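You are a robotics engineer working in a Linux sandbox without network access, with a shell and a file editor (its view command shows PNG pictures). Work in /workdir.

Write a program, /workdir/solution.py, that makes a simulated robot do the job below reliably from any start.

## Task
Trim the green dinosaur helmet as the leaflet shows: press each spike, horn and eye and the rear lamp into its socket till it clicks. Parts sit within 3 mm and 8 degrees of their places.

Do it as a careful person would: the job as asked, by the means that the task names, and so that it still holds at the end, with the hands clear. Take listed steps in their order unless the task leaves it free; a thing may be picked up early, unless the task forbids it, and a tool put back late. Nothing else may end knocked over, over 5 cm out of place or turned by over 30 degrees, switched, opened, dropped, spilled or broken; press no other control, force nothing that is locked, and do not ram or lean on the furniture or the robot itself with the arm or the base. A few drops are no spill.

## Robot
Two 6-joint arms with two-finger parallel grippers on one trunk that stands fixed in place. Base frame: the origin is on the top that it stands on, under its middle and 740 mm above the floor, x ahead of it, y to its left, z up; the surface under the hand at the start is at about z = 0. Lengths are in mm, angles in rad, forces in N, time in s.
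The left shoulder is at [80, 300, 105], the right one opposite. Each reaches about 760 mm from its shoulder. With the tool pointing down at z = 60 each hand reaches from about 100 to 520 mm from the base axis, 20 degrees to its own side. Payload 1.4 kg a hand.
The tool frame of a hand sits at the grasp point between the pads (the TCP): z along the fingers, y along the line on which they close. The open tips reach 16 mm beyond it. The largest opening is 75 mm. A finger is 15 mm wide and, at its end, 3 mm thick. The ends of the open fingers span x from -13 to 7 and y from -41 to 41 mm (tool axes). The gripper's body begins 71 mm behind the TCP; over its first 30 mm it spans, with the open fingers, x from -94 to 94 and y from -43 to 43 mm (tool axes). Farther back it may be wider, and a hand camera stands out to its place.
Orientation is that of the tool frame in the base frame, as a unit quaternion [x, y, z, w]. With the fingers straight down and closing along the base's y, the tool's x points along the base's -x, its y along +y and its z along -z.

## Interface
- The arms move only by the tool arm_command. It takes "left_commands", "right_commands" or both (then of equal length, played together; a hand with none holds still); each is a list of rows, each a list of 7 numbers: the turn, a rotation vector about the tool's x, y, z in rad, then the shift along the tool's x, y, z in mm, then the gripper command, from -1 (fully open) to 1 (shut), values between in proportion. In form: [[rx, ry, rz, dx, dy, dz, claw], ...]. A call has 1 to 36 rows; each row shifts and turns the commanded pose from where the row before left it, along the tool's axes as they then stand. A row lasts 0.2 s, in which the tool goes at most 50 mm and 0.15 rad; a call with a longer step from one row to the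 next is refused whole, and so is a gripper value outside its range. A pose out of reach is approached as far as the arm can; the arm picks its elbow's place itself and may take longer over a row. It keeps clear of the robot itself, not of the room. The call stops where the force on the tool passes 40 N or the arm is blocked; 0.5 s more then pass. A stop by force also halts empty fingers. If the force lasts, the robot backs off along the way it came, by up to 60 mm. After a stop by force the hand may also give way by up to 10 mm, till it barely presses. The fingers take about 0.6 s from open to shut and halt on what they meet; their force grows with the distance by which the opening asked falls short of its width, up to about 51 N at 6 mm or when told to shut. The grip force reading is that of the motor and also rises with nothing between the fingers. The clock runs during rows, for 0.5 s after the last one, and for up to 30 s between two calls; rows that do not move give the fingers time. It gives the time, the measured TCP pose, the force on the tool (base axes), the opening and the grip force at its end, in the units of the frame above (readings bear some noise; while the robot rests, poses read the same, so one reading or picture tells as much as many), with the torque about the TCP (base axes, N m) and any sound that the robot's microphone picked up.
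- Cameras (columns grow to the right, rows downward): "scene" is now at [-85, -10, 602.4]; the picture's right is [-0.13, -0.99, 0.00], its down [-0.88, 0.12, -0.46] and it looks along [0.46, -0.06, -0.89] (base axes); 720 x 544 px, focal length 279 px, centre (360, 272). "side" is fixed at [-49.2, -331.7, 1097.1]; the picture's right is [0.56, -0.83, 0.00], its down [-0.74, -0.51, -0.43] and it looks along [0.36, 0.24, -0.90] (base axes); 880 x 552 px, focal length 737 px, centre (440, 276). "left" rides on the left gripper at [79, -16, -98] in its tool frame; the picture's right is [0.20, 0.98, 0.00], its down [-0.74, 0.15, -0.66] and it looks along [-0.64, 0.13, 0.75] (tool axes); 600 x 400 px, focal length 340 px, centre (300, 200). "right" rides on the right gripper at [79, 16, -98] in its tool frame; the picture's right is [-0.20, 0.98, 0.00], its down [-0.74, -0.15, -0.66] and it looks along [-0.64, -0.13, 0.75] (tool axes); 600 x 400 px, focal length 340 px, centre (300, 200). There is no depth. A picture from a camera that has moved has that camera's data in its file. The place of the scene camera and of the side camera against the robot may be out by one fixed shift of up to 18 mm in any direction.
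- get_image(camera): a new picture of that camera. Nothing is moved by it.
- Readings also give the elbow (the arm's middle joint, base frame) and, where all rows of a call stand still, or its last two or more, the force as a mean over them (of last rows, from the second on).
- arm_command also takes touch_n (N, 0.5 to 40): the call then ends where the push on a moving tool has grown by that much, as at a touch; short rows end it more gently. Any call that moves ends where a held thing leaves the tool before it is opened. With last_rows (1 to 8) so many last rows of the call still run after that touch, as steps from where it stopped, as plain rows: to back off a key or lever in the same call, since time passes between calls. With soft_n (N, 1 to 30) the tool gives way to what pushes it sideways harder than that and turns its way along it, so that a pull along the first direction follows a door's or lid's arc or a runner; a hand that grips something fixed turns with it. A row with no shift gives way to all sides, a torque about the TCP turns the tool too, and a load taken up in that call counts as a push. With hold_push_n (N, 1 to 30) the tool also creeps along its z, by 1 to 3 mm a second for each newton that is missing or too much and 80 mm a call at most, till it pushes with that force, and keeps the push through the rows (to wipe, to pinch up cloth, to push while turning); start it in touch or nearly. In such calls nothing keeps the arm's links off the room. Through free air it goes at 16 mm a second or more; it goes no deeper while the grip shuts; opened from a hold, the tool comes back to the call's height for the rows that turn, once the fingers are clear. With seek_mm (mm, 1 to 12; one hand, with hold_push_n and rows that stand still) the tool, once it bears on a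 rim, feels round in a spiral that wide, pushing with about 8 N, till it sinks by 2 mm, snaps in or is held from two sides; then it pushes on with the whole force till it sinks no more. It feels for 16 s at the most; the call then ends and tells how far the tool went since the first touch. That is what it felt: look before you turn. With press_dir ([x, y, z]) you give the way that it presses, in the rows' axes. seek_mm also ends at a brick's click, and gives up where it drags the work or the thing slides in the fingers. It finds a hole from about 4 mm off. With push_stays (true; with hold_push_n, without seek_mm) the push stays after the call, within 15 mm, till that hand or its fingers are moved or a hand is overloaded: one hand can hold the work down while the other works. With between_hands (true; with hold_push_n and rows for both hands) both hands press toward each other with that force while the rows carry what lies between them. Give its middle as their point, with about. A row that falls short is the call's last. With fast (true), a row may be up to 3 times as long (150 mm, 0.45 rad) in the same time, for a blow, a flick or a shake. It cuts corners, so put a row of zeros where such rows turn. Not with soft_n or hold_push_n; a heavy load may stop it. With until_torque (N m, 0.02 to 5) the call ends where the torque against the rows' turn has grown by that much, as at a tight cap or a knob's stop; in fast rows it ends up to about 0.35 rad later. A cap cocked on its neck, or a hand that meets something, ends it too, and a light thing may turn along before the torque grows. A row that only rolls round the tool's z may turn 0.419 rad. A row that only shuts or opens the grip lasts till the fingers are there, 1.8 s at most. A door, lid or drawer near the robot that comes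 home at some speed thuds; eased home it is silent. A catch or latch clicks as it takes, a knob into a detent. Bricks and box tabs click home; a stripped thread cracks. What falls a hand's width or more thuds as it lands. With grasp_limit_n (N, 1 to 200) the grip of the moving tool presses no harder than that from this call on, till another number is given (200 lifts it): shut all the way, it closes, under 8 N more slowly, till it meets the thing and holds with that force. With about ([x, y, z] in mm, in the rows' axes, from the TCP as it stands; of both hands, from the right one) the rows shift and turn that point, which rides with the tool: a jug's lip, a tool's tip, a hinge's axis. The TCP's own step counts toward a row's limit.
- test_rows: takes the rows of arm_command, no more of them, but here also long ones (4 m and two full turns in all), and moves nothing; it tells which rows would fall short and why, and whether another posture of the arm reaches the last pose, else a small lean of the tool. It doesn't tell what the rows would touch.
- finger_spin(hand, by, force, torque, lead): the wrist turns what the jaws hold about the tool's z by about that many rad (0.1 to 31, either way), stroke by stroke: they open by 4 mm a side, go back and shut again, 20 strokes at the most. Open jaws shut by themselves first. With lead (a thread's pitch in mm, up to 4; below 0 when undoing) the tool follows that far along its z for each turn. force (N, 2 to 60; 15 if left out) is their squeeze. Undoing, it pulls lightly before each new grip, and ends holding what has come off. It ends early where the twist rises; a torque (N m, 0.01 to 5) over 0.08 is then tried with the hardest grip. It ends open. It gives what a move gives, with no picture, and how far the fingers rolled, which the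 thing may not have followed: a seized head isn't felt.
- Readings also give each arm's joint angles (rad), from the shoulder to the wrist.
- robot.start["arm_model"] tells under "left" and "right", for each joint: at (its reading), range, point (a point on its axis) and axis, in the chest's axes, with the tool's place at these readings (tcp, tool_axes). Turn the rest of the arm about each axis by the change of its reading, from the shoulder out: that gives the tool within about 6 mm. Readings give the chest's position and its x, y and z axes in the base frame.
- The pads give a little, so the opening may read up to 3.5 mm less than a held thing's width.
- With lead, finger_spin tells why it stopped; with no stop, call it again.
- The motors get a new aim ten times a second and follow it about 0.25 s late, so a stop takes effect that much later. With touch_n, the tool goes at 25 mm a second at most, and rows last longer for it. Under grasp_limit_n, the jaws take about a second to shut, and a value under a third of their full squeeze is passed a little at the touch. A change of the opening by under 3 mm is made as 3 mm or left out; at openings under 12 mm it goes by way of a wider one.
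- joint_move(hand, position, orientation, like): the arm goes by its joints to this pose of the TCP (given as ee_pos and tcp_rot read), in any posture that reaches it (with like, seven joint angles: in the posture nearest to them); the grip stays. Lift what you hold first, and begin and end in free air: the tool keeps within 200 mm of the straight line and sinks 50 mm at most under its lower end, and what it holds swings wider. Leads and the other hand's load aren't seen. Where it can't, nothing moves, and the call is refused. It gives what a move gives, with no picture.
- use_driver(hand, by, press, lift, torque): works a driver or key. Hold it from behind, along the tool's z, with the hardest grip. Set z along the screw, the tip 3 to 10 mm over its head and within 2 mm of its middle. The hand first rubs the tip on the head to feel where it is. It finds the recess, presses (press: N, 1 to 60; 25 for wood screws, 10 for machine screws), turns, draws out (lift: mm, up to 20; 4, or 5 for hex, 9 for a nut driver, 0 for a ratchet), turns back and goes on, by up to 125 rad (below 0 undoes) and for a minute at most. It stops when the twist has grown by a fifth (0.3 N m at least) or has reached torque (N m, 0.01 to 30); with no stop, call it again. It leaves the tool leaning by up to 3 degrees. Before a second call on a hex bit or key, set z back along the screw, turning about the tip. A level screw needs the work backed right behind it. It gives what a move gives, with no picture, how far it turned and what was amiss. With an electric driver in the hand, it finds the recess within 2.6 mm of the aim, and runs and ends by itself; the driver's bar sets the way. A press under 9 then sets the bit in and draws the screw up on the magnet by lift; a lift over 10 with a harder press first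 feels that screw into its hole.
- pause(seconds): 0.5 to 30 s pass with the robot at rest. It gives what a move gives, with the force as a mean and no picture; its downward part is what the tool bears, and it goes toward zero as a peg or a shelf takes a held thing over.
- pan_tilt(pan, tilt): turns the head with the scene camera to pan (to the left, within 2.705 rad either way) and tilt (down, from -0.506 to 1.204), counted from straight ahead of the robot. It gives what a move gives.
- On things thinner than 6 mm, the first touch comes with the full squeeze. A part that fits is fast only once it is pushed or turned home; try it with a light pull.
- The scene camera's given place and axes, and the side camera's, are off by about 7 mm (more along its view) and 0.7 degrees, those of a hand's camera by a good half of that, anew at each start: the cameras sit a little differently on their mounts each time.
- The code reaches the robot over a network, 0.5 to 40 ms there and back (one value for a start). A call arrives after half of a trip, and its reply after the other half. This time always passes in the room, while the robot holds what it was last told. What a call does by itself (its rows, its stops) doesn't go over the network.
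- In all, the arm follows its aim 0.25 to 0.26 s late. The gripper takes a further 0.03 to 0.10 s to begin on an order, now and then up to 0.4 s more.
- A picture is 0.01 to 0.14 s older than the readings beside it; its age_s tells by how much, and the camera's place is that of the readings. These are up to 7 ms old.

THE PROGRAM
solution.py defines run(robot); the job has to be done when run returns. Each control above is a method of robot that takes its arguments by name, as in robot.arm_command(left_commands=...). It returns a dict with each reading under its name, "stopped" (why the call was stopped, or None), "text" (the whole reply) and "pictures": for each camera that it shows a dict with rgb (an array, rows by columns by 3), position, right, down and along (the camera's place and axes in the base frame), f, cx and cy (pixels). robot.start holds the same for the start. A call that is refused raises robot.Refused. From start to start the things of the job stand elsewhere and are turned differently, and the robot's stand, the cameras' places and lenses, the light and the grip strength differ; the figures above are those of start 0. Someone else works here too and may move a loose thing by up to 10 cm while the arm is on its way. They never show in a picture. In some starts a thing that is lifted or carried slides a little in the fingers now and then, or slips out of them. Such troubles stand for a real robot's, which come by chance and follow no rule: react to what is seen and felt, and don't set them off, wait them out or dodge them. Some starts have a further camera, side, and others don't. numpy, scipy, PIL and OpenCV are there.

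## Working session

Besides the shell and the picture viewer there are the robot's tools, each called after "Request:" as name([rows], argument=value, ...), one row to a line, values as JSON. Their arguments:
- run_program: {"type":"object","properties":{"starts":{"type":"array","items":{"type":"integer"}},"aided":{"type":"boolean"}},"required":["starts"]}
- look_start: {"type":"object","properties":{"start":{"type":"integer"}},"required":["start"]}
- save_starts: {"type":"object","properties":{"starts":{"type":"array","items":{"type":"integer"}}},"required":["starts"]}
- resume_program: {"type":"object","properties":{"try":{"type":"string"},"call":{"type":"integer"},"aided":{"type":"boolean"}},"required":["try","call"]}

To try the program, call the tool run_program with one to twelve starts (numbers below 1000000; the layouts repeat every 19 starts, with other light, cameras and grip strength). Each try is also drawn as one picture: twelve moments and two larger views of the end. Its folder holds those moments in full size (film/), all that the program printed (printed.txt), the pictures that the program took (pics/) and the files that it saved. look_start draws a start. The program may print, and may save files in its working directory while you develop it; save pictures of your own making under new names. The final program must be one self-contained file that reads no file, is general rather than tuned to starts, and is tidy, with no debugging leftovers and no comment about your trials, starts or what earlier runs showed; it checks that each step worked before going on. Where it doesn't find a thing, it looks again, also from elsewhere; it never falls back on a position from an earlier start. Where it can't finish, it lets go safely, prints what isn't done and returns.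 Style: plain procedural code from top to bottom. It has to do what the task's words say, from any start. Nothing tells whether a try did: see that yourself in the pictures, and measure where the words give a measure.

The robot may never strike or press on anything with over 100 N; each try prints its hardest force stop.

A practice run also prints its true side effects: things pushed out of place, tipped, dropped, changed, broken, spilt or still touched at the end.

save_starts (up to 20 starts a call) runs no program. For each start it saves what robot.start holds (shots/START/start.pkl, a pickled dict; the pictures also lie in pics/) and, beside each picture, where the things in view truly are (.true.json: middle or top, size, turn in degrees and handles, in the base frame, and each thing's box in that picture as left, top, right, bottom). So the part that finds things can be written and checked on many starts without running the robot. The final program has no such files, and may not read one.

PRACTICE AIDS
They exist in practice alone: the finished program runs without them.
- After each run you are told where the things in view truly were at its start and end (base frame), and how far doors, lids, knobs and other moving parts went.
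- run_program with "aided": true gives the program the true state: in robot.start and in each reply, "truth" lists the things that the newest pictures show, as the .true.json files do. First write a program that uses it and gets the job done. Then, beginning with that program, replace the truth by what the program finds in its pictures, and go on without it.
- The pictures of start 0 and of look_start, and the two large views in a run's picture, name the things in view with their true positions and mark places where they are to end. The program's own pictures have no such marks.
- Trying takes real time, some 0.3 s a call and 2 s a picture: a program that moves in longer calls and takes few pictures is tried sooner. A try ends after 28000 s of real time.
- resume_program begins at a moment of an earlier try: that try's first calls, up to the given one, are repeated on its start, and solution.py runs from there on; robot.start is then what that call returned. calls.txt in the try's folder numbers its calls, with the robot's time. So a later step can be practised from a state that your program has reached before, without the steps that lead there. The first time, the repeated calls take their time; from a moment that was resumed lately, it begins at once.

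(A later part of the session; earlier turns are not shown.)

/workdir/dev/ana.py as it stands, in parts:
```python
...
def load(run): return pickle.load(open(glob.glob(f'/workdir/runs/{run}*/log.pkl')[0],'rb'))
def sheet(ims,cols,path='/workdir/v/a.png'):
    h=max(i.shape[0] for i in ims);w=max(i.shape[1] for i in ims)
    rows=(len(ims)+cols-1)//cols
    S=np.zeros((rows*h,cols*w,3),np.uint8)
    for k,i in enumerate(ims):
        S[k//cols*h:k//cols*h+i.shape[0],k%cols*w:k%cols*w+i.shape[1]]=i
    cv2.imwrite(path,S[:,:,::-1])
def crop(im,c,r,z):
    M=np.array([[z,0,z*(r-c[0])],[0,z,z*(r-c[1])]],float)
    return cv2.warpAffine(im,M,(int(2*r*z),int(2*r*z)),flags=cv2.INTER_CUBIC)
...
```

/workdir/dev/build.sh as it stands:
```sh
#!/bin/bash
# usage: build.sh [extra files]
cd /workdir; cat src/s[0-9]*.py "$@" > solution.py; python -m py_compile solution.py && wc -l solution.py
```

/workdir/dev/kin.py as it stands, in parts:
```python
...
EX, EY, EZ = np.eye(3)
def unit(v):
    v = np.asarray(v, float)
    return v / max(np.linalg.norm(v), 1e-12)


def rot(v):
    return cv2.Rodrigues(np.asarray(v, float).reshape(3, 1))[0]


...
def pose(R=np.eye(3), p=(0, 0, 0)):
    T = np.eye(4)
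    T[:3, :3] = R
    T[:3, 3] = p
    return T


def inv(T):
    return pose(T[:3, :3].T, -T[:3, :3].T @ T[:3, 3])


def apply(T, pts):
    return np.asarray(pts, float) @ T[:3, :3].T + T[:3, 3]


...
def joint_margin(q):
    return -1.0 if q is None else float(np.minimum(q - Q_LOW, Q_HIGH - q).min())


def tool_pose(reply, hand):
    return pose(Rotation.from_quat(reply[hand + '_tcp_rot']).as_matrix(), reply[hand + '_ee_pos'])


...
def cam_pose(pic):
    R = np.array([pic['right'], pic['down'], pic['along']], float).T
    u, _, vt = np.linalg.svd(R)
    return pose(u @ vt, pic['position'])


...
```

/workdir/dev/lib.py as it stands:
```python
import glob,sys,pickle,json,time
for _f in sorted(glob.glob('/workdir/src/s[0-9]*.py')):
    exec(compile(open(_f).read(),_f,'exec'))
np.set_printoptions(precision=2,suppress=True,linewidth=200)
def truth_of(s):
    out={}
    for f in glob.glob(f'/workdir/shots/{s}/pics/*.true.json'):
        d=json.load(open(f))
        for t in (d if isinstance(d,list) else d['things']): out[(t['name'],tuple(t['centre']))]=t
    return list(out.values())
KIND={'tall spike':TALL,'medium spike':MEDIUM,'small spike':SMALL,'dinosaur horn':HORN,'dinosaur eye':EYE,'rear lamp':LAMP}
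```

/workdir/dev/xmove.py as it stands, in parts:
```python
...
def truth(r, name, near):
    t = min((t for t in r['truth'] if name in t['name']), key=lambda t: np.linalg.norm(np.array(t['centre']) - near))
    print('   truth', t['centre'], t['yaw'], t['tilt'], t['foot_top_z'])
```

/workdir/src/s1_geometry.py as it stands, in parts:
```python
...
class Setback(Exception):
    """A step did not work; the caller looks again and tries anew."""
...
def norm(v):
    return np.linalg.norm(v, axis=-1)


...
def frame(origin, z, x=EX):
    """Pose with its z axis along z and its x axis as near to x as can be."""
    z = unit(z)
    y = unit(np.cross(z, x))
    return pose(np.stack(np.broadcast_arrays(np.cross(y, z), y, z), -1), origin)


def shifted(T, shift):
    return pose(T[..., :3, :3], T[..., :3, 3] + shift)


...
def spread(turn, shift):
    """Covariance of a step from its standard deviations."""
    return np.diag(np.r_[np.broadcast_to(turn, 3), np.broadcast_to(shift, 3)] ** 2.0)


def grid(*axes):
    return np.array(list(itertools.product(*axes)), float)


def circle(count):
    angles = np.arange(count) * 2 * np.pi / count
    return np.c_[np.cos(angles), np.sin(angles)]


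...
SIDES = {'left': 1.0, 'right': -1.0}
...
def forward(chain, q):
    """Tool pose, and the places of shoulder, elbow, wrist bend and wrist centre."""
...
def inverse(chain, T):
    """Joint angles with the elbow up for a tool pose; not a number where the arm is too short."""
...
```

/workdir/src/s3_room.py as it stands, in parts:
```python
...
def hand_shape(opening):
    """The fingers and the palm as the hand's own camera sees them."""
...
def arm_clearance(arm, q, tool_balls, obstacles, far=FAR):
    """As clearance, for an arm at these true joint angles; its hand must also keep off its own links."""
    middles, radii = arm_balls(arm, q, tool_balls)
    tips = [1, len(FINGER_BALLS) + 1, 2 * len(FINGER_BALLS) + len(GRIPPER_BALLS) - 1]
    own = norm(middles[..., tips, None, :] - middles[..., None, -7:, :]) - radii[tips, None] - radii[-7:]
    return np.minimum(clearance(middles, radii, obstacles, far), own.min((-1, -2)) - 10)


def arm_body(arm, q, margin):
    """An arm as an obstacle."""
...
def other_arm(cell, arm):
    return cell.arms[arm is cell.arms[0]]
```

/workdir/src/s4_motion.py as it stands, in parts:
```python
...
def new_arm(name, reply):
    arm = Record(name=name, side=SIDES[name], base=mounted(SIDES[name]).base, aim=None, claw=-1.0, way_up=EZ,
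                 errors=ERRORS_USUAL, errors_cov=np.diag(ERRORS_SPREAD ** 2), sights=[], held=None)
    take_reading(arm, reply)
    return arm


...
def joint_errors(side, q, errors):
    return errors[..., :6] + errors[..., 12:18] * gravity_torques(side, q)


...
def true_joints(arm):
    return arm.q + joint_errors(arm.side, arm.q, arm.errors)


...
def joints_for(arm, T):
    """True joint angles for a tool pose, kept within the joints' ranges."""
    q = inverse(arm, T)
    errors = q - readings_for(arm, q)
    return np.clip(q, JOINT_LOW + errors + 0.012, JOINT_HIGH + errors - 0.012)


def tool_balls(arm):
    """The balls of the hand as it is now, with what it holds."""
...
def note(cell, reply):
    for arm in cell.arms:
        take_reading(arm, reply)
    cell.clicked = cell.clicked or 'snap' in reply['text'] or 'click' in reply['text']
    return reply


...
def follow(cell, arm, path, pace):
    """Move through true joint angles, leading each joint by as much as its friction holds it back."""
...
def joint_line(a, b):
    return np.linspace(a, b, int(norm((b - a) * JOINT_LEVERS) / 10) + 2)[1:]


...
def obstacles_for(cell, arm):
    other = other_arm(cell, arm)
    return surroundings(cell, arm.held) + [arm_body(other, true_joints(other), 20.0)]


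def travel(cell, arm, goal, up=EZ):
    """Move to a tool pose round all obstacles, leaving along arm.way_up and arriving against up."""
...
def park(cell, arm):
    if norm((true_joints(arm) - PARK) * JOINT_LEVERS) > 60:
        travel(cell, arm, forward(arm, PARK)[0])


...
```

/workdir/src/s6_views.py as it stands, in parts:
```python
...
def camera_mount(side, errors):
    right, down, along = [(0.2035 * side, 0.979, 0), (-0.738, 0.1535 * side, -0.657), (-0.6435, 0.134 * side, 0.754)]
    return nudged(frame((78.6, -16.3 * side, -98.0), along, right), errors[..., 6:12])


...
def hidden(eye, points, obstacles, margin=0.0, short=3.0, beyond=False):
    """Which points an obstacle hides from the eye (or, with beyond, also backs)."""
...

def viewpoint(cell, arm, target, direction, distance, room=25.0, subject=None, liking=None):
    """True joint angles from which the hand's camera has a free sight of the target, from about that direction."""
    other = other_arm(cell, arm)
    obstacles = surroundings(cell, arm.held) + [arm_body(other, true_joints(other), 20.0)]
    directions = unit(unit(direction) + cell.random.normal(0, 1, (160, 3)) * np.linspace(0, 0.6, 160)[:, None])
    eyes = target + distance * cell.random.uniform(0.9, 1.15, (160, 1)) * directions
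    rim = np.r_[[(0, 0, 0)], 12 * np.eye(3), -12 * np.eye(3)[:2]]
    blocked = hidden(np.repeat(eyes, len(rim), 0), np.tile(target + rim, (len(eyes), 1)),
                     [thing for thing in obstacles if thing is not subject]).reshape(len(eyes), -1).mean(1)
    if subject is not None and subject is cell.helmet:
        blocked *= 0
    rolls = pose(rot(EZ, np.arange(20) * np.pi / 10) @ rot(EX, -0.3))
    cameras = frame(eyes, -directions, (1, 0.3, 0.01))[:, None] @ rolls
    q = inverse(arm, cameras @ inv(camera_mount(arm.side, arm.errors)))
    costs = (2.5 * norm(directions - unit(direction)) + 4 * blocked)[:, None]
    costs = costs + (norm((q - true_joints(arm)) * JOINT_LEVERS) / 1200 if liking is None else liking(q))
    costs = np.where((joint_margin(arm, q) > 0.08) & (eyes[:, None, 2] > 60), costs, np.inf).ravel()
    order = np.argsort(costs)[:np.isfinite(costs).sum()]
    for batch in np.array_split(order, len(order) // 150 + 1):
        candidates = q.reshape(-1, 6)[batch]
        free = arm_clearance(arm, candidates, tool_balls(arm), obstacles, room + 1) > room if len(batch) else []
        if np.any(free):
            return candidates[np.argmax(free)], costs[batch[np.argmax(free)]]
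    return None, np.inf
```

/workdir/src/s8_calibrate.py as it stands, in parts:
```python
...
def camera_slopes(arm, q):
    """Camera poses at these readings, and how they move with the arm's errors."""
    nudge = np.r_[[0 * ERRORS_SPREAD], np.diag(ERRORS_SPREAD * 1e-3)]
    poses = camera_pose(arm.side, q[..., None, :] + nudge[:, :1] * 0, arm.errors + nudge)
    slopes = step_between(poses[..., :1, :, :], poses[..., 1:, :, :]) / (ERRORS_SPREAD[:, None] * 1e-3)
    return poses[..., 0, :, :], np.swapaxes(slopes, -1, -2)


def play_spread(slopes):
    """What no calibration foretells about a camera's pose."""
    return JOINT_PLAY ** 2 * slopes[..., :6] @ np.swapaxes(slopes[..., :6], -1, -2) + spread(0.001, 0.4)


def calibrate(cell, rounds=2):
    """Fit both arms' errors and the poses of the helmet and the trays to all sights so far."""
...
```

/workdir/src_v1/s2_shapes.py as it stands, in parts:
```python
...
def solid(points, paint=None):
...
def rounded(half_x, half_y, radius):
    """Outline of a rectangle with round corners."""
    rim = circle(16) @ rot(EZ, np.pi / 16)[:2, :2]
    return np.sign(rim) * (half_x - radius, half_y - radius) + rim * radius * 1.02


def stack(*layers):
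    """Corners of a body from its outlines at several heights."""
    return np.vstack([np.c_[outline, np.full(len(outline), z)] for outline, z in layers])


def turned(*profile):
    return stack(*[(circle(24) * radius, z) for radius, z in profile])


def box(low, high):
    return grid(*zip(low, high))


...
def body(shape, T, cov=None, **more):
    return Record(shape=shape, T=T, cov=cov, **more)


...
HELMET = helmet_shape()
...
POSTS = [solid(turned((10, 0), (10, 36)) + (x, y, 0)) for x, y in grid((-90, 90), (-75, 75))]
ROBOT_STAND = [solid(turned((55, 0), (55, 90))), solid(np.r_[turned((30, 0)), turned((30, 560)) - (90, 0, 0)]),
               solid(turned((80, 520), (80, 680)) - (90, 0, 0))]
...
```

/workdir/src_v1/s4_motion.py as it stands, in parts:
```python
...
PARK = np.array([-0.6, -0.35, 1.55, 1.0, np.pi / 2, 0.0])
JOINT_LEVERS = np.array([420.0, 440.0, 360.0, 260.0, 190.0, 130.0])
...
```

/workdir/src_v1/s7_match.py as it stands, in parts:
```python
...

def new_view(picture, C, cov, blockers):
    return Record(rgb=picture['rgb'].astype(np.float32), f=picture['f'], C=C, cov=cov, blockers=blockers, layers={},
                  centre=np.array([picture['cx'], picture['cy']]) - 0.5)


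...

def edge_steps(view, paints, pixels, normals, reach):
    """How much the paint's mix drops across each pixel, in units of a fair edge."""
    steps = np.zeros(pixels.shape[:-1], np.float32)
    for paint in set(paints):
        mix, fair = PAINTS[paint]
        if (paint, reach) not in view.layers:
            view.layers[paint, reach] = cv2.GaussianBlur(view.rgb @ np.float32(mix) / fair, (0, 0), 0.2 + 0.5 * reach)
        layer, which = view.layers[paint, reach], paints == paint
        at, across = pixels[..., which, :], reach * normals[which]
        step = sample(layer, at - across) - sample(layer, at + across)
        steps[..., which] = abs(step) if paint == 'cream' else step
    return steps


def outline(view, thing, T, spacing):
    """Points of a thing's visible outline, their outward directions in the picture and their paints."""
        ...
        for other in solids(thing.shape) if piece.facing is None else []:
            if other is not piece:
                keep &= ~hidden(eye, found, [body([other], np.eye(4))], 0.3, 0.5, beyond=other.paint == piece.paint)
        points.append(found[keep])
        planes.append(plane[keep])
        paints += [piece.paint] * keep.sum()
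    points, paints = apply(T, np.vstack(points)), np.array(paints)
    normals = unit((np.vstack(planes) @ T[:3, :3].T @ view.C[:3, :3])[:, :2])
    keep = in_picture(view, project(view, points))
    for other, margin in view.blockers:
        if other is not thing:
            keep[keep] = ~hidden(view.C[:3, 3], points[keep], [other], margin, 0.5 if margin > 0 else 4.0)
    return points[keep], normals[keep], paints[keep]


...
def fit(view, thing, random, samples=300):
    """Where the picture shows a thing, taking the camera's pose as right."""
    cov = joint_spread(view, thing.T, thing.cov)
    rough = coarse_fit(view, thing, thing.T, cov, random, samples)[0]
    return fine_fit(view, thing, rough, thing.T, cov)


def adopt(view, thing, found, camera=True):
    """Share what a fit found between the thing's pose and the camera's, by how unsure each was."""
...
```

```bash
cd /workdir; python - <<'EOF'
def sub(f,a,b):
    s=open(f).read(); assert a in s,(f,a); open(f,'w').write(s.replace(a,b))
f='src/s6_views.py'
s=open(f).read();s=s[:s.index('def viewpoint')]+'''def viewpoint(cell, arm, target, direction, distance, room=25.0, subject=None, roll=None):
    """Tool pose from which the hand's camera has a free sight of the target from about that direction; its cost."""
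    obstacles = obstacles_for(cell, arm)
    directions = unit(unit(direction) + cell.random.normal(0, 1, (160, 3)) * np.linspace(0, 0.6, 160)[:, None])
    eyes = target + distance * cell.random.uniform(0.9, 1.15, (160, 1)) * directions
    rim = np.r_[[(0, 0, 0)], 14 * np.eye(3), -14 * np.eye(3)[:2]]
    blocked = hidden(np.repeat(eyes, len(rim), 0), np.tile(target + rim, (len(eyes), 1)),
                     [thing for thing in obstacles if thing is not subject]).reshape(len(eyes), -1).mean(1)
    rolls = pose(rot(EZ, np.arange(20) * np.pi / 10) @ rot(EX, -0.17 - 25 / distance))
    tools = frame(eyes, -directions, (1, 0.3, 0.01))[:, None] @ rolls @ inv(camera_mount(arm.side, arm.errors))
    q = inverse(arm, tools)
    costs = (2.5 * norm(directions - unit(direction)) + 4 * blocked)[:, None]
    costs = costs + (norm((q - true_joints(arm)) * JOINT_LEVERS) / 1200 if roll is None else 0.4 * abs(q[..., 5] - roll))
    costs = np.where((joint_margin(arm, q) > 0.08) & (eyes[:, None, 2] > 60), costs, np.inf).ravel()
    order = np.argsort(costs)[:np.isfinite(costs).sum()]
    for first in range(0, len(order), 150):
        batch = order[first:first + 150]
        free = batch[arm_clearance(arm, q.reshape(-1, 6)[batch], tool_balls(arm), obstacles, room + 1) > room]
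        if len(free):
            return tools.reshape(-1, 4, 4)[free[0]], costs[free[0]]
    return None, np.inf


def new_view(picture, C, cov, blockers, parts=()):
    """A picture with its camera's pose, how unsure that is, and what may hide things: (body, margin) and parts."""
    return Record(rgb=picture['rgb'].astype(np.float32), f=picture['f'], C=C, cov=cov, blockers=blockers, parts=parts,
                  centre=np.array([picture['cx'], picture['cy']]) - 0.5, layers={})


def covered(view, points, but=None):
    """Which points something other than that thing hides."""
    blocked = ~in_picture(view, project(view, points))
    for other, margin in view.blockers + [(part, 0.5) for part in view.parts if part.T is not None]:
        if other is not but:
            blocked[~blocked] = hidden(view.C[:3, 3], points[~blocked], [other], margin, 0.5 if margin > 0 else 4.0)
    return blocked


def project(view, points):
    local = apply(inv(view.C), points)
    return local[..., :2] / np.maximum(local[..., 2:], 1.0) * view.f + view.centre


def in_picture(view, pixels, border=3):
    return ((pixels > border) & (pixels < np.array(view.rgb.shape[1::-1]) - 1 - border)).all(-1)


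def on_level(view, pixels, z):
    """Where the rays through the pixels come down to that height."""
    rays = np.insert((np.asarray(pixels) - view.centre) / view.f, 2, 1.0, axis=-1) @ view.C[:3, :3].T
    return view.C[:3, 3] + rays * (z - view.C[2, 3]) / np.minimum(rays[..., 2:], -1e-3)


def sample(image, pixels):
    flat = pixels.reshape(-1, pixels.shape[-2], 2).astype(np.float32)
    values = cv2.remap(image, flat, None, cv2.INTER_LINEAR, borderMode=cv2.BORDER_REPLICATE)
    return values.reshape(pixels.shape[:-1] + image.shape[2:])
'''
open(f,'w').write(s)
f='src/s7_match.py'
s=open(f).read();s=s[:s.index('def new_view')]+s[s.index('def edge_steps'):]
a=s.index('    keep = in_picture(view, project(view, points))');b=s.index('    return points[keep], normals')
s=s[:a]+'    keep = ~covered(view, points, getattr(thing, \'stands_for\', thing))\n'+s[b:]
open(f,'w').write(s)
EOF
cat > src/s90_fixtures.py <<'EOF'


# ---------------------------------------------------------------- colours
# A tint is log(red / green) and log(blue / green), counted from the table's, with the distance that still matches.

TINTS = {'purple': (0.31, 0.78, 0.3), 'orange': (0.46, -0.62, 0.25), 'yellow': (0.05, -0.88, 0.27),
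         'red': (0.95, 0.17, 0.5), 'green': (-0.6, -0.4, 0.3), 'blue': (-0.27, 0.42, 0.14),
         'pale': (-0.05, 0.13, 0.13)}


def tinted(view, tint):
    """The pixels of that tint; pale ones must also be brighter than the table round them."""
    if 'tints' not in view.layers:
        red, green, blue = np.moveaxis(np.log(cv2.GaussianBlur(view.rgb, (0, 0), 0.7) + 8), 2, 0)
        tints = np.dstack([red - green, blue - green])
        table = (norm(tints - (0.09, -0.22)) < 0.11) & (green > 4.0)
        tints -= np.median(tints[table], 0) if table.sum() > 500 else (0.08, -0.2)
        weight = ((norm(tints) < 0.04) & table).astype(np.float32) + 1e-4
        level = cv2.blur(weight * green, (91, 91)) / cv2.blur(weight, (91, 91))
        view.layers['tints'], view.layers['shine'] = tints, green - level
    match = norm(view.layers['tints'] - TINTS[tint][:2]) < TINTS[tint][2]
    return match & (view.layers['shine'] > 0.09) if tint == 'pale' else match


# ---------------------------------------------------------------- the things that stay where they are

TABLE_SPOTS = grid(np.arange(-20, 720, 15), np.arange(-780, 500, 15), (0,))


def search_table(view, tint, patch, half, taken=()):
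    """Pose on the table at which a flat patch of a thing best covers the pixels of its tint."""
    votes = np.where(tinted(view, tint), 1, -1).astype(np.float32)
    for thing, _ in view.blockers:
        for piece in thing.shape:
            outline_pixels = project(view, apply(thing.T, piece.points))
            if in_picture(view, outline_pixels).mean() > 0.3:
                cv2.fillConvexPoly(votes, cv2.convexHull(outline_pixels.astype(np.int32)), 0)
    square = grid(*[np.linspace(-1, 1, 6)] * 2)
    ring = square[abs(square).max(1) == 1]
    points = apply(patch, np.insert(np.r_[square * 0.85 * half, ring * (np.array(half) + 20)], 2, 0, axis=1))
    spots = TABLE_SPOTS[[all(norm(spot - thing.T[:3, 3]) > 200 for thing in taken) for spot in TABLE_SPOTS]]
    poses = pose(rot(EZ, np.radians(np.arange(-24, 25, 6)))[:, None], spots).reshape(-1, 4, 4)
    scores = []
    for some in np.array_split(poses, 9):
        pixels = project(view, apply(some, points))
        seen = sample(votes, pixels) * in_picture(view, pixels)
        scores.append(seen[:, :len(square)].mean(1) - np.maximum(seen[:, len(square):], 0).mean(1))
    scores = np.concatenate(scores)
    return poses[scores.argmax()], scores.max()


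def scene_view(cell, pan, tilt):
    note(cell, cell.robot.pan_tilt(pan=pan, tilt=tilt))
    picture = cell.robot.get_image(camera='scene')['pictures']['scene']
    blockers = [(arm_body(arm, true_joints(arm), 0.0), 5.0) for arm in cell.arms]
    return new_view(picture, frame(picture['position'], picture['along'], picture['right']), spread(0.012, 11.0),
                    blockers, cell.parts)


def find_fixture(cell, view, shape, tint, patch, half, taken=()):
    T, cover = search_table(view, tint, patch, half, taken)
    if cover < 0.25:
        raise Setback(f'nothing {tint} of the right size is in sight')
    tries = [fit(view, body(shape, T, spread((0.002, 0.002, 0.07), (12, 12, 0.5))), cell.random, 800) for _ in range(4)]
    T = max(tries, key=lambda found: found.score).T
    T = frame(on_level(view, project(view, T[:3, 3]), 0.0), EZ, T[:3, 0])
    cov = spread((0.004, 0.004, 0.035), (14, 14, 0.7))
    return body(shape, T, cov, first_T=T, first_cov=cov)


def find_fixtures(cell):
    """Find the helmet, the two trays and the leaflet with the head's camera."""
    for pan, tilt in ((-0.25, 1.0), (-0.55, 0.9), (0.1, 0.9), (-0.25, 0.7)):
        view = scene_view(cell, pan, tilt)
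        try:
            helmet = find_fixture(cell, view, HELMET, 'green', pose(p=(8, 0, 75)), (95, 80))
            leaflet = find_fixture(cell, view, LEAFLET, 'pale', LEAFLET_FACE, LEAFLET_HALF)
            trays = []
            for _ in range(2):
                trays.append(find_fixture(cell, view, TRAY, 'blue', pose(p=(0, 0, TRAY_TOP)), TRAY_HALF, trays))
        except Setback:
            continue
        cell.helmet, cell.leaflet, cell.trays, cell.jig = helmet, leaflet, trays, body(JIG, helmet.T)
        cell.fixtures = [helmet, cell.jig, leaflet, body(ROBOT_STAND, np.eye(4))] + trays
        return view
    raise Setback('the helmet, its trays and the leaflet were not all found')


def raise_arms(cell):
    """Lift both hands straight up and draw them back, out of the way and out of the head's sight."""
    for arm in cell.arms:
        rise = joints_for(arm, shifted(tool_pose(arm), np.arange(10, 120, 10)[:, None] * EZ))
        rise = np.r_[[true_joints(arm)], rise[~np.isnan(rise).any(1)]]
        follow(cell, arm, np.r_[rise, joint_line(rise[-1], PARK)], 35.0)


# ---------------------------------------------------------------- looking with a hand

def take_shot(cell, arm):
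    other = other_arm(cell, arm)
    return Record(arm=arm, q=arm.q, opening=arm.opening, other=arm_body(other, true_joints(other), 0.0),
                  picture=cell.robot.get_image(camera=arm.name)['pictures'][arm.name])


def view_of(cell, shot):
    """A hand's picture, placed by all that is known of its arm by now."""
    arm = shot.arm
    q, slopes = shot.q + joint_errors(arm.side, shot.q, arm.errors), camera_slopes(arm, shot.q)[1]
    hand = body(hand_shape(shot.opening), forward(arm, q)[0], spread(1e-5, 1e-3))
    upper_arm = body(arm_body(arm, q, 0.0).shape[-1:], np.eye(4))
    blockers = [(hand, 1.5), (upper_arm, 1.0), (shot.other, 5.0)] + [(thing, 0.0) for thing in cell.fixtures]
    view = new_view(shot.picture, hand.T @ camera_mount(arm.side, arm.errors),
                    slopes @ arm.errors_cov @ slopes.T + play_spread(slopes), blockers, cell.parts)
    view.hand = hand
    return view


def look(cell, arm):
    return view_of(cell, take_shot(cell, arm))


def learn_from(cell, shot):
    """Add what a picture shows of the fingers, the helmet and the trays to the arm's sights."""
    arm, view = shot.arm, view_of(cell, shot)
    own = new_view(shot.picture, camera_mount(arm.side, arm.errors), arm.errors_cov[6:12, 6:12] + spread(0.001, 0.4), [])
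    found = fit(own, body(view.hand.shape, np.eye(4), view.hand.cov), cell.random, 800)
    if found.score > 0.65:
        arm.sights.append(Record(q=shot.q, thing=None, seen=inv(own.C) @ found.T, told=found.told / 3, misfit=None))
    for thing in [cell.helmet] + cell.trays:
        found = fit(view, thing, cell.random, 1000)
        if found.score > 0.45 and found.count > 120:
            arm.sights.append(Record(q=shot.q, thing=thing, seen=inv(view.C) @ found.T, told=found.told, misfit=None))
            adopt(view, thing, found)
            view.hand.T = view.C @ inv(camera_mount(arm.side, arm.errors))
    calibrate(cell)
    cell.jig.T = frame(cell.helmet.T[:3, 3] * (1, 1, 0), EZ, cell.helmet.T[:3, 0])


def study_cell(cell):
    """Look at the helmet from many postures and over the table; gives the shots."""
    shots, layer = [], body([solid(box((-50, -800, 0), (750, 550, 58)))], np.eye(4))
    for arm in cell.arms:
        side, middle = arm.side, cell.helmet.T[:3, 3]
        tour = [(middle + 70 * EZ, (x, y * side, z), distance, roll) for x, y, z, distance, roll in [
            (-0.5, 0.5, 1, 360, 0), (-1, 0.1, 0.9, 330, 1.2), (-0.6, 1, 0.7, 330, -1.2), (-0.1, 1, 0.45, 420, 0),
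            (0.2, 1, 0.9, 330, 1.2), (0, 0.1, 1, 300, -1.2), (-0.6, -0.3, 1, 330, 0)]]
        tour += [(middle + (x, y * side, 60), (-0.1, 0, 1), 330, None)
                 for x, y in ((150, 170), (-120, 150), (-100, 400), (130, 400))]
        for stop, (target, direction, distance, roll) in enumerate(tour):
            cell.fixtures.append(layer)
            goal = viewpoint(cell, arm, target, direction, distance, 60 if stop < 2 else 35, cell.helmet, roll)[0]
            try:
                if goal is not None:
                    arm.claw = -1.0 if stop < 3 else 0.7
                    travel(cell, arm, goal)
            except Setback:
                goal = None
            cell.fixtures.pop()
            if goal is not None:
                shots.append(take_shot(cell, arm))
                learn_from(cell, shots[-1])
        park(cell, arm)
    calibrate(cell, 4)
    return shots
EOF
python - <<'EOF'
def sub(f,a,b):
    s=open(f).read(); assert a in s,(f,a); open(f,'w').write(s.replace(a,b))
f='/workdir/src/s2_shapes.py'
s=open(f).read();a=s.index('PLATE = ');b=s.index('ROBOT_STAND = ')
s=s[:a]+'''JIG = [solid(box((-137.8, -118.1, 0), (137.8, 118.1, 14.5)))]
JIG += [solid(turned((10, 0), (10, 36)) + (x, y, 0)) for x, y in grid((-90, 90), (-75, 75))]
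TRAY_TOP, TRAY_HALF, TRAY_HOLES = 18.0, (72.5, 105.0), grid((-37.5, 37.5), (-70, 0, 70))
TRAY = [solid(stack((rounded(*TRAY_HALF, 3), 0), (rounded(*TRAY_HALF, 3), TRAY_TOP)), 'blue')]
LEAFLET_FACE, LEAFLET_HALF = pose(rot(EY, -1.095), (-28.5, 0, 133)), (149.5, 210.0)
LEAFLET = [solid(apply(LEAFLET_FACE, box((-149.5, -210, -3), (149.5, 210, 0))), 'paper'),
           solid([(x, y, z) for x, z in ((-85, 0), (45, 255), (97, 0)) for y in (-205, 205)])]
'''+s[b:]
open(f,'w').write(s)
EOF
cd dev; cat > vis.py <<'EOF'
from lib import *
from ana import sheet,label,crop
import kin
def draw(view,things,z=1,c=None,r=None,im=None,size=14):
    im=np.clip(view.rgb,0,255).astype(np.uint8) if im is None else im
    if c is not None: im=crop(im,c,r,z);o=np.array(c)-r
    else: im=cv2.resize(im,None,fx=z,fy=z,interpolation=cv2.INTER_CUBIC if z>=1 else cv2.INTER_AREA);o=np.array([-.5,-.5])+.5/z
    for th,T in things:
        P,N,pa=outline(view,th,T,2.0 if z>2 else 3.0 if z>=1 else 5)
        for u in project(view,P): cv2.circle(im,tuple(((u-o)*z*16).astype(int)),size,(255,0,255) if not {p.paint for p in th.shape}&{'purple','red'} else (0,255,0),-1,cv2.LINE_AA,4)
    return im
class Fake:
    def __init__(s,reply,pic): s.reply=reply;s.pic=pic
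    def pan_tilt(s,**k): return s.reply
    def get_image(s,camera): return {'pictures':{camera:s.pic}}
def blank_cell(reply,robot=None):
    return Record(robot=robot,arms=[new_arm(n,reply) for n in SIDES],parts=[],fixtures=[],clicked=False,random=np.random.default_rng(0))
def yaw(T): return np.degrees(np.arctan2(T[1,0],T[0,0]))
EOF
cat > s1.py <<'EOF'
from vis import *
ims=[]
for s in range(19):
    d=pickle.load(open(f'../shots/{s}/start.pkl','rb'));cell=blank_cell(d,Fake(d,d['pictures']['scene']));t0=time.time()
    tr=truth_of(s);h=[t for t in tr if 'helmet' in t['name']][0];lf=[t for t in tr if 'leaf' in t['name']][0]
    try: v=find_fixtures(cell)
    except Setback as e: print(s,e);continue
    H=cell.helmet.T
    print(s,(H[:2,3]-h['centre'][:2]).round(),f'{yaw(H):.1f} leaf',(cell.leaflet.T[:2,3]-lf['centre'][:2]).round(),f"{yaw(cell.leaflet.T)-lf['yaw']-90:.1f}",[(*(t.T[:2,3]-H[:2,3]).round().tolist(),round(yaw(t.T))) for t in cell.trays],f'{time.time()-t0:.1f}s')
    ims.append(draw(v,[(t,t.T) for t in [cell.helmet,cell.leaflet]+cell.trays])[:400,80:680])
sheet(ims[:6],3)
EOF
OMP_NUM_THREADS=1 python s1.py
```

```text
0 the helmet, its trays and the leaflet were not all found
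1 the helmet, its trays and the leaflet were not all found
2 the helmet, its trays and the leaflet were not all found
3 the helmet, its trays and the leaflet were not all found
4 the helmet, its trays and the leaflet were not all found
5 the helmet, its trays and the leaflet were not all found
6 the helmet, its trays and the leaflet were not all found
7 the helmet, its trays and the leaflet were not all found
8 the helmet, its trays and the leaflet were not all found
9 the helmet, its trays and the leaflet were not all found
10 the helmet, its trays and the leaflet were not all found
11 the helmet, its trays and the leaflet were not all found
12 the helmet, its trays and the leaflet were not all found
13 the helmet, its trays and the leaflet were not all found
14 the helmet, its trays and the leaflet were not all found
15 the helmet, its trays and the leaflet were not all found
16 the helmet, its trays and the leaflet were not all found
17 the helmet, its trays and the leaflet were not all found
18 the helmet, its trays and the leaflet were not all foundTraceback (most recent call last):
  File "/workdir/dev/s1.py", line 11, in <module>
    sheet(ims[:6],3)
    ~~~~~^^^^^^^^^^^
  File "/workdir/dev/ana.py", line 6, in sheet
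    h=max(i.shape[0] for i in ims);w=max(i.shape[1] for i in ims)
ValueError: max() iterable argument is empty
```

```bash
cd /workdir/dev; cat > s1.py <<'EOF'
from vis import *
ims=[]
note=lambda c,r:r
import lib;lib.note=note
for s in (3,8,16):
    d=pickle.load(open(f'../shots/{s}/start.pkl','rb'));e=pickle.load(open(f'../runs/009_start{s}/log.pkl','rb'))[0]
    cell=blank_cell(d,Fake(d,e['pic']));t0=time.time()
    for a in cell.arms: a.q=e['q'][a.name]
    tr=truth_of(s);h=[t for t in tr if 'helmet' in t['name']][0];lf=[t for t in tr if 'leaf' in t['name']][0]
    v=scene_view(cell,0,0)
    print([search_table(v,*a)[1] for a in (('green',pose(p=(8,0,75)),(95,80)),('pale',LEAFLET_FACE,LEAFLET_HALF),('blue',pose(p=(0,0,18)),TRAY_HALF))])
    m=np.dstack([tinted(v,t) for t in('pale','green','blue')]).astype(np.uint8)*255;ims.append(m[:400,80:680])
    try: v=find_fixtures(cell)
    except Setback as e: print(s,e);ims.append(m[:1,:1]);continue
    H=cell.helmet.T
    print(s,(H[:2,3]-h['centre'][:2]).round(),f'{yaw(H):.1f} leaf',(cell.leaflet.T[:2,3]-lf['centre'][:2]).round(),f"{yaw(cell.leaflet.T)-lf['yaw']-90:.1f}",[(*(t.T[:2,3]-H[:2,3]).round().tolist(),round(yaw(t.T))) for t in cell.trays],f'{time.time()-t0:.1f}s')
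    ims.append(draw(v,[(t,t.T) for t in [cell.helmet,cell.leaflet]+cell.trays])[:400,80:680])
sheet(ims[::2]+ims[1::2],3)
EOF
OMP_NUM_THREADS=1 python s1.py
```

```text
[np.float32(0.6006944), np.float32(0.5111979), np.float32(0.0)]
3 the helmet, its trays and the leaflet were not all found
[np.float32(0.70531684), np.float32(0.7306532), np.float32(0.0)]
8 the helmet, its trays and the leaflet were not all found
[np.float32(0.72291666), np.float32(0.60282123), np.float32(0.0)]
16 the helmet, its trays and the leaflet were not all found
```

View /workdir/v/a.png

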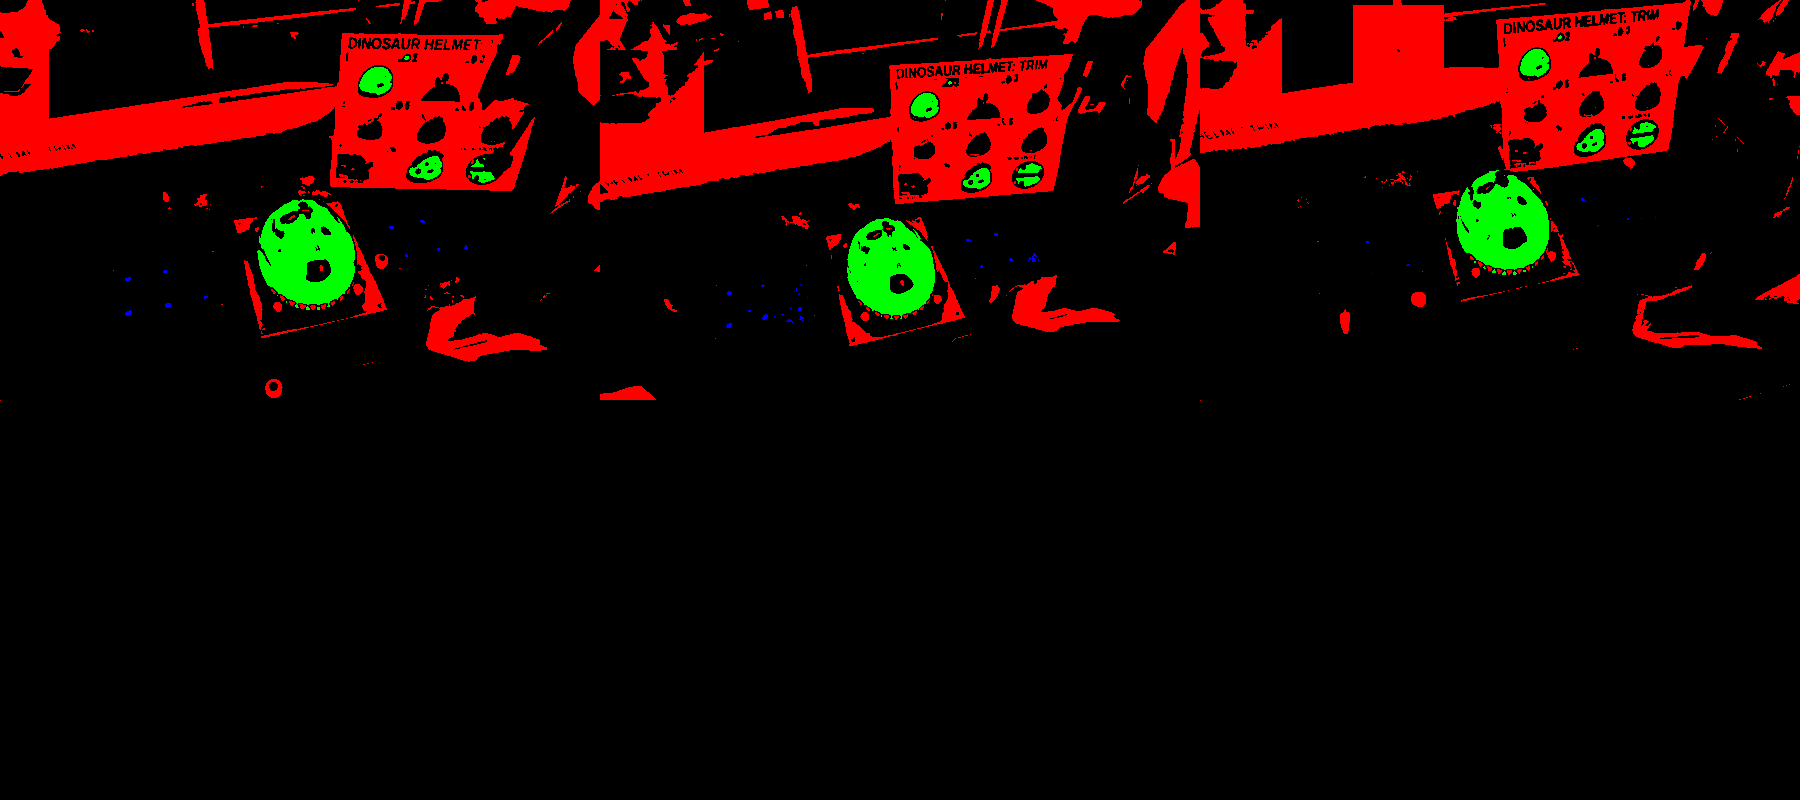

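```bash
cd /workdir/dev; cat > s2.py <<'EOF'
from vis import *
R=[]
for s in range(19):
    d=pickle.load(open(f'../shots/{s}/start.pkl','rb'));p=d['pictures']['scene'];v=new_view(p,kin.cam_pose(p),None,[])
    h=[t for t in truth_of(s) if 'helmet' in t['name']][0]['centre'];tinted(v,'blue')
    P=project(v,np.array([h[0],h[1]+270,18])+grid((-15,0,15),(-35,0,35),(0,)));R.append(np.median(sample(v.layers['tints'],P),0))
print(np.percentile(R,(0,50,100),axis=0))
EOF
OMP_NUM_THREADS=1 python s2.py
```

```text
[[-0.19  0.22]
 [-0.18  0.29]
 [-0.13  0.3 ]]
```

```bash
cd /workdir/dev; python - <<'EOF'
def sub(f,a,b):
    s=open(f).read(); assert a in s,(f,a); open(f,'w').write(s.replace(a,b))
f='/workdir/src/s90_fixtures.py'
sub(f,"'blue': (-0.27, 0.42, 0.14)","'blue': (-0.19, 0.3, 0.1)")
EOF
OMP_NUM_THREADS=1 python s1.py
```

```text
[np.float32(0.6006944), np.float32(0.5111979), np.float32(0.9153103)]
3 [-16.   3.] -0.3 leaf [-20.   3.] -1.5 [(-1.0, -267.0, -2), (5.0, 264.0, 0)] 1.9s
[np.float32(0.70531684), np.float32(0.7306532), np.float32(0.9444444)]
8 [ 11. -14.] 0.4 leaf [ 24. -20.] 1.2 [(-1.0, 270.0, 1), (5.0, -275.0, -1)] 1.8s
[np.float32(0.72291666), np.float32(0.60282123), np.float32(1.0)]
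16 [  9. -14.] 0.3 leaf [ 24. -24.] 1.2 [(2.0, 279.0, 1), (3.0, -280.0, -1)] 1.8s
```

View /workdir/v/a.png

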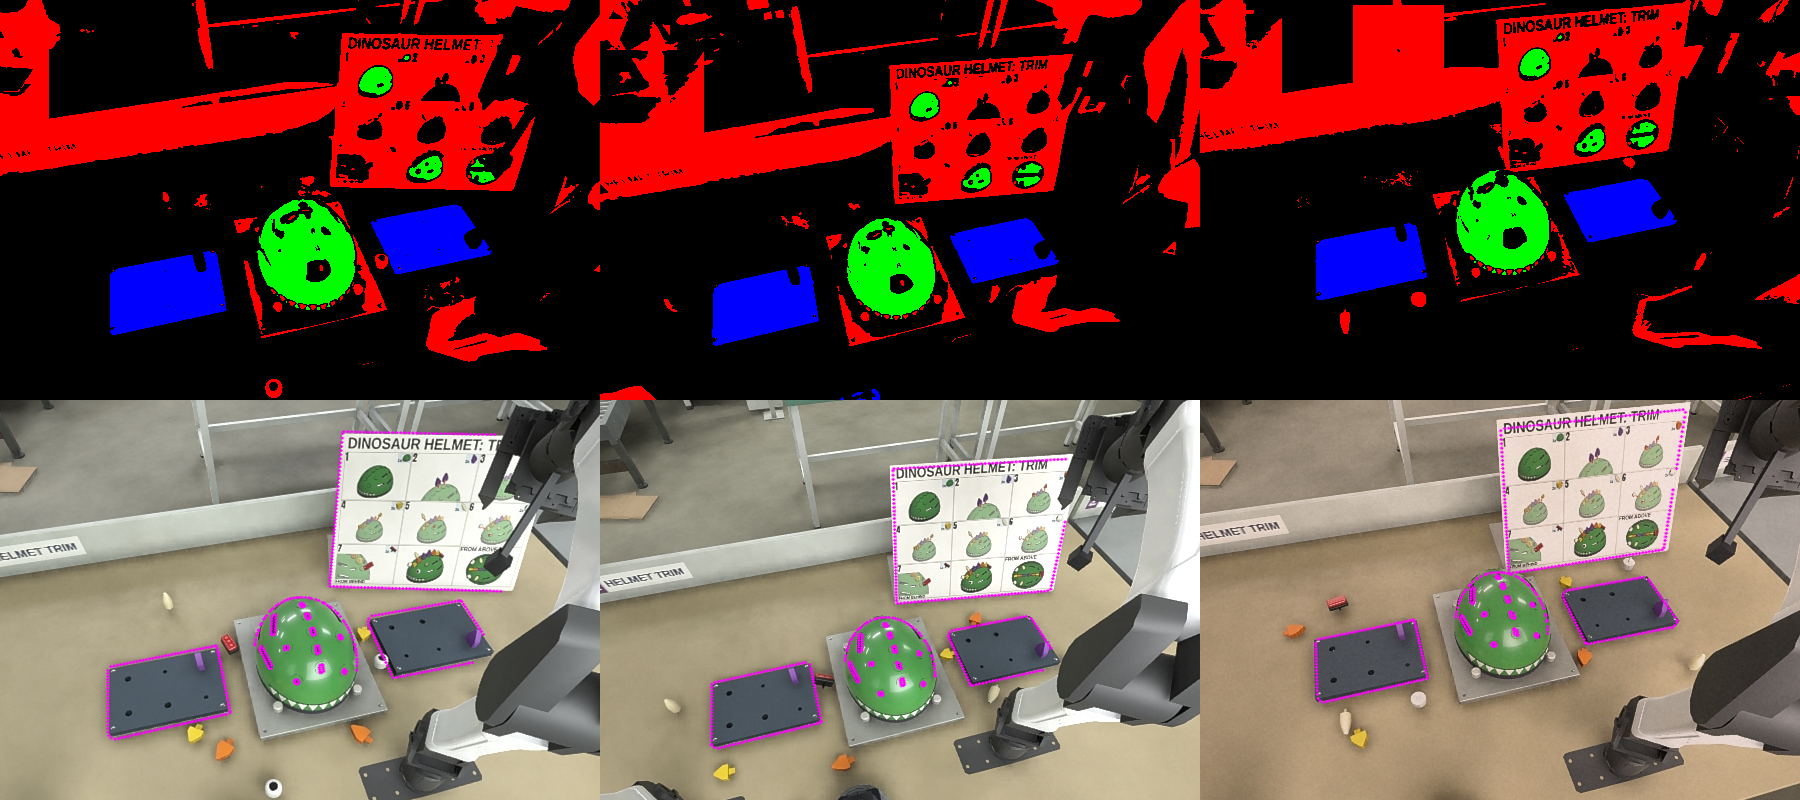

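```bash
cd /workdir; ls runs/009_start3 runs/009_start3/pics | head -24; du -sh runs/009_start3/*; df -h /workdir | tail -1; cat > dev/spy.py <<'EOF'

import pickle, time, sys, traceback
np.set_printoptions(precision=2, suppress=True, linewidth=220)
CALLS = []
class Spy:
    def __init__(s, r): s.r = r; s.Refused = r.Refused; s.start = r.start; s.last = r.start; s.now = 0; s.truth = r.start.get('truth')
    def __getattr__(s, n):
        def f(**k):
            r = getattr(s.r, n)(**k)
            if 'time' in r: s.last = r; s.now = r['time']
            if r.get('truth'): s.truth = r['truth']
            keep = {a: b for a, b in r.items() if a != 'pictures'}
            if n == 'get_image':
                keep['pictures'] = {c: {**p, 'rgb': cv2.imencode('.png', p['rgb'])[1]} for c, p in r['pictures'].items()}
            CALLS.append((n, k, keep)); return r
        return f
def dump(**more):
    pickle.dump(dict(calls=CALLS, **more), open('log.pkl', 'wb'))
EOF
cat > dev/e11.py <<'EOF'
def run(robot):
    t0 = time.time(); robot = Spy(robot)
    cell = Record(robot=robot, arms=[new_arm(n, robot.start) for n in SIDES], parts=[], fixtures=[], clicked=False, random=np.random.default_rng(0))
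    marks = []; truth = {}
    def gather():
        for t in robot.truth: truth[t['name'], tuple(t['centre'][:2])] = t
    try:
        gather(); raise_arms(cell); find_fixtures(cell); gather()
        study_cell(cell)
        for n, k, r in CALLS:
            for t in r.get('truth') or []: truth[t['name'], tuple(t['centre'][:2])] = t
        print('helmet', cell.helmet.T[:3, 3], [len(a.sights) for a in cell.arms], round(robot.now))
        cell.fixtures.append(body([solid(box((-50, -800, 0), (750, 550, 50)))], np.eye(4))); layer = cell.fixtures[-1]
        todo = [t for t in truth.values() if t['size'][0] < 100]
        for arm in cell.arms:
            for t in todo:
                c = np.array(t['centre'])
                if (c[1] > -60) != (arm.side > 0): continue
                a0 = cell.random.uniform(0, 6.28)
                for j, el in enumerate((1.3, .75, .75)):
                    a = a0 + j * 1.9
                    goal, cost = viewpoint(cell, arm, c, (np.cos(a) * np.cos(el), np.sin(a) * np.cos(el), np.sin(el)), 205, 14, layer)
                    if goal is None: continue
                    try: arm.claw = -0.6; travel(cell, arm, goal)
                    except Setback as e: print(e); continue
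                    take_shot(cell, arm); marks.append((len(CALLS) - 1, t))
            park(cell, arm)
    finally:
        dump(marks=marks, truth=list(truth.values())); print('real', round(time.time() - t0), 'sim', round(robot.now), len(marks))
EOF
dev/build.sh dev/spy.py dev/e11.py
```

```text
runs/009_start3:
calls.txt
film
film.png
log.pkl
pics
printed.txt
solution.py

runs/009_start3/pics:
000_left.json
000_left.png
000_right.json
000_right.png
000_scene.json
000_scene.png
000_side.json
000_side.png
007_scene.json
007_scene.png
009_scene.json
009_scene.png
011_left.json
011_left.png
4.0K	runs/009_start3/calls.txt
2.6M	runs/009_start3/film
1.4M	runs/009_start3/film.png
22M	runs/009_start3/log.pkl
14M	runs/009_start3/pics
4.0K	runs/009_start3/printed.txt
44K	runs/009_start3/solution.py
/dev/vda        252G  1.8G   80G   3% /
1292 solution.py
```

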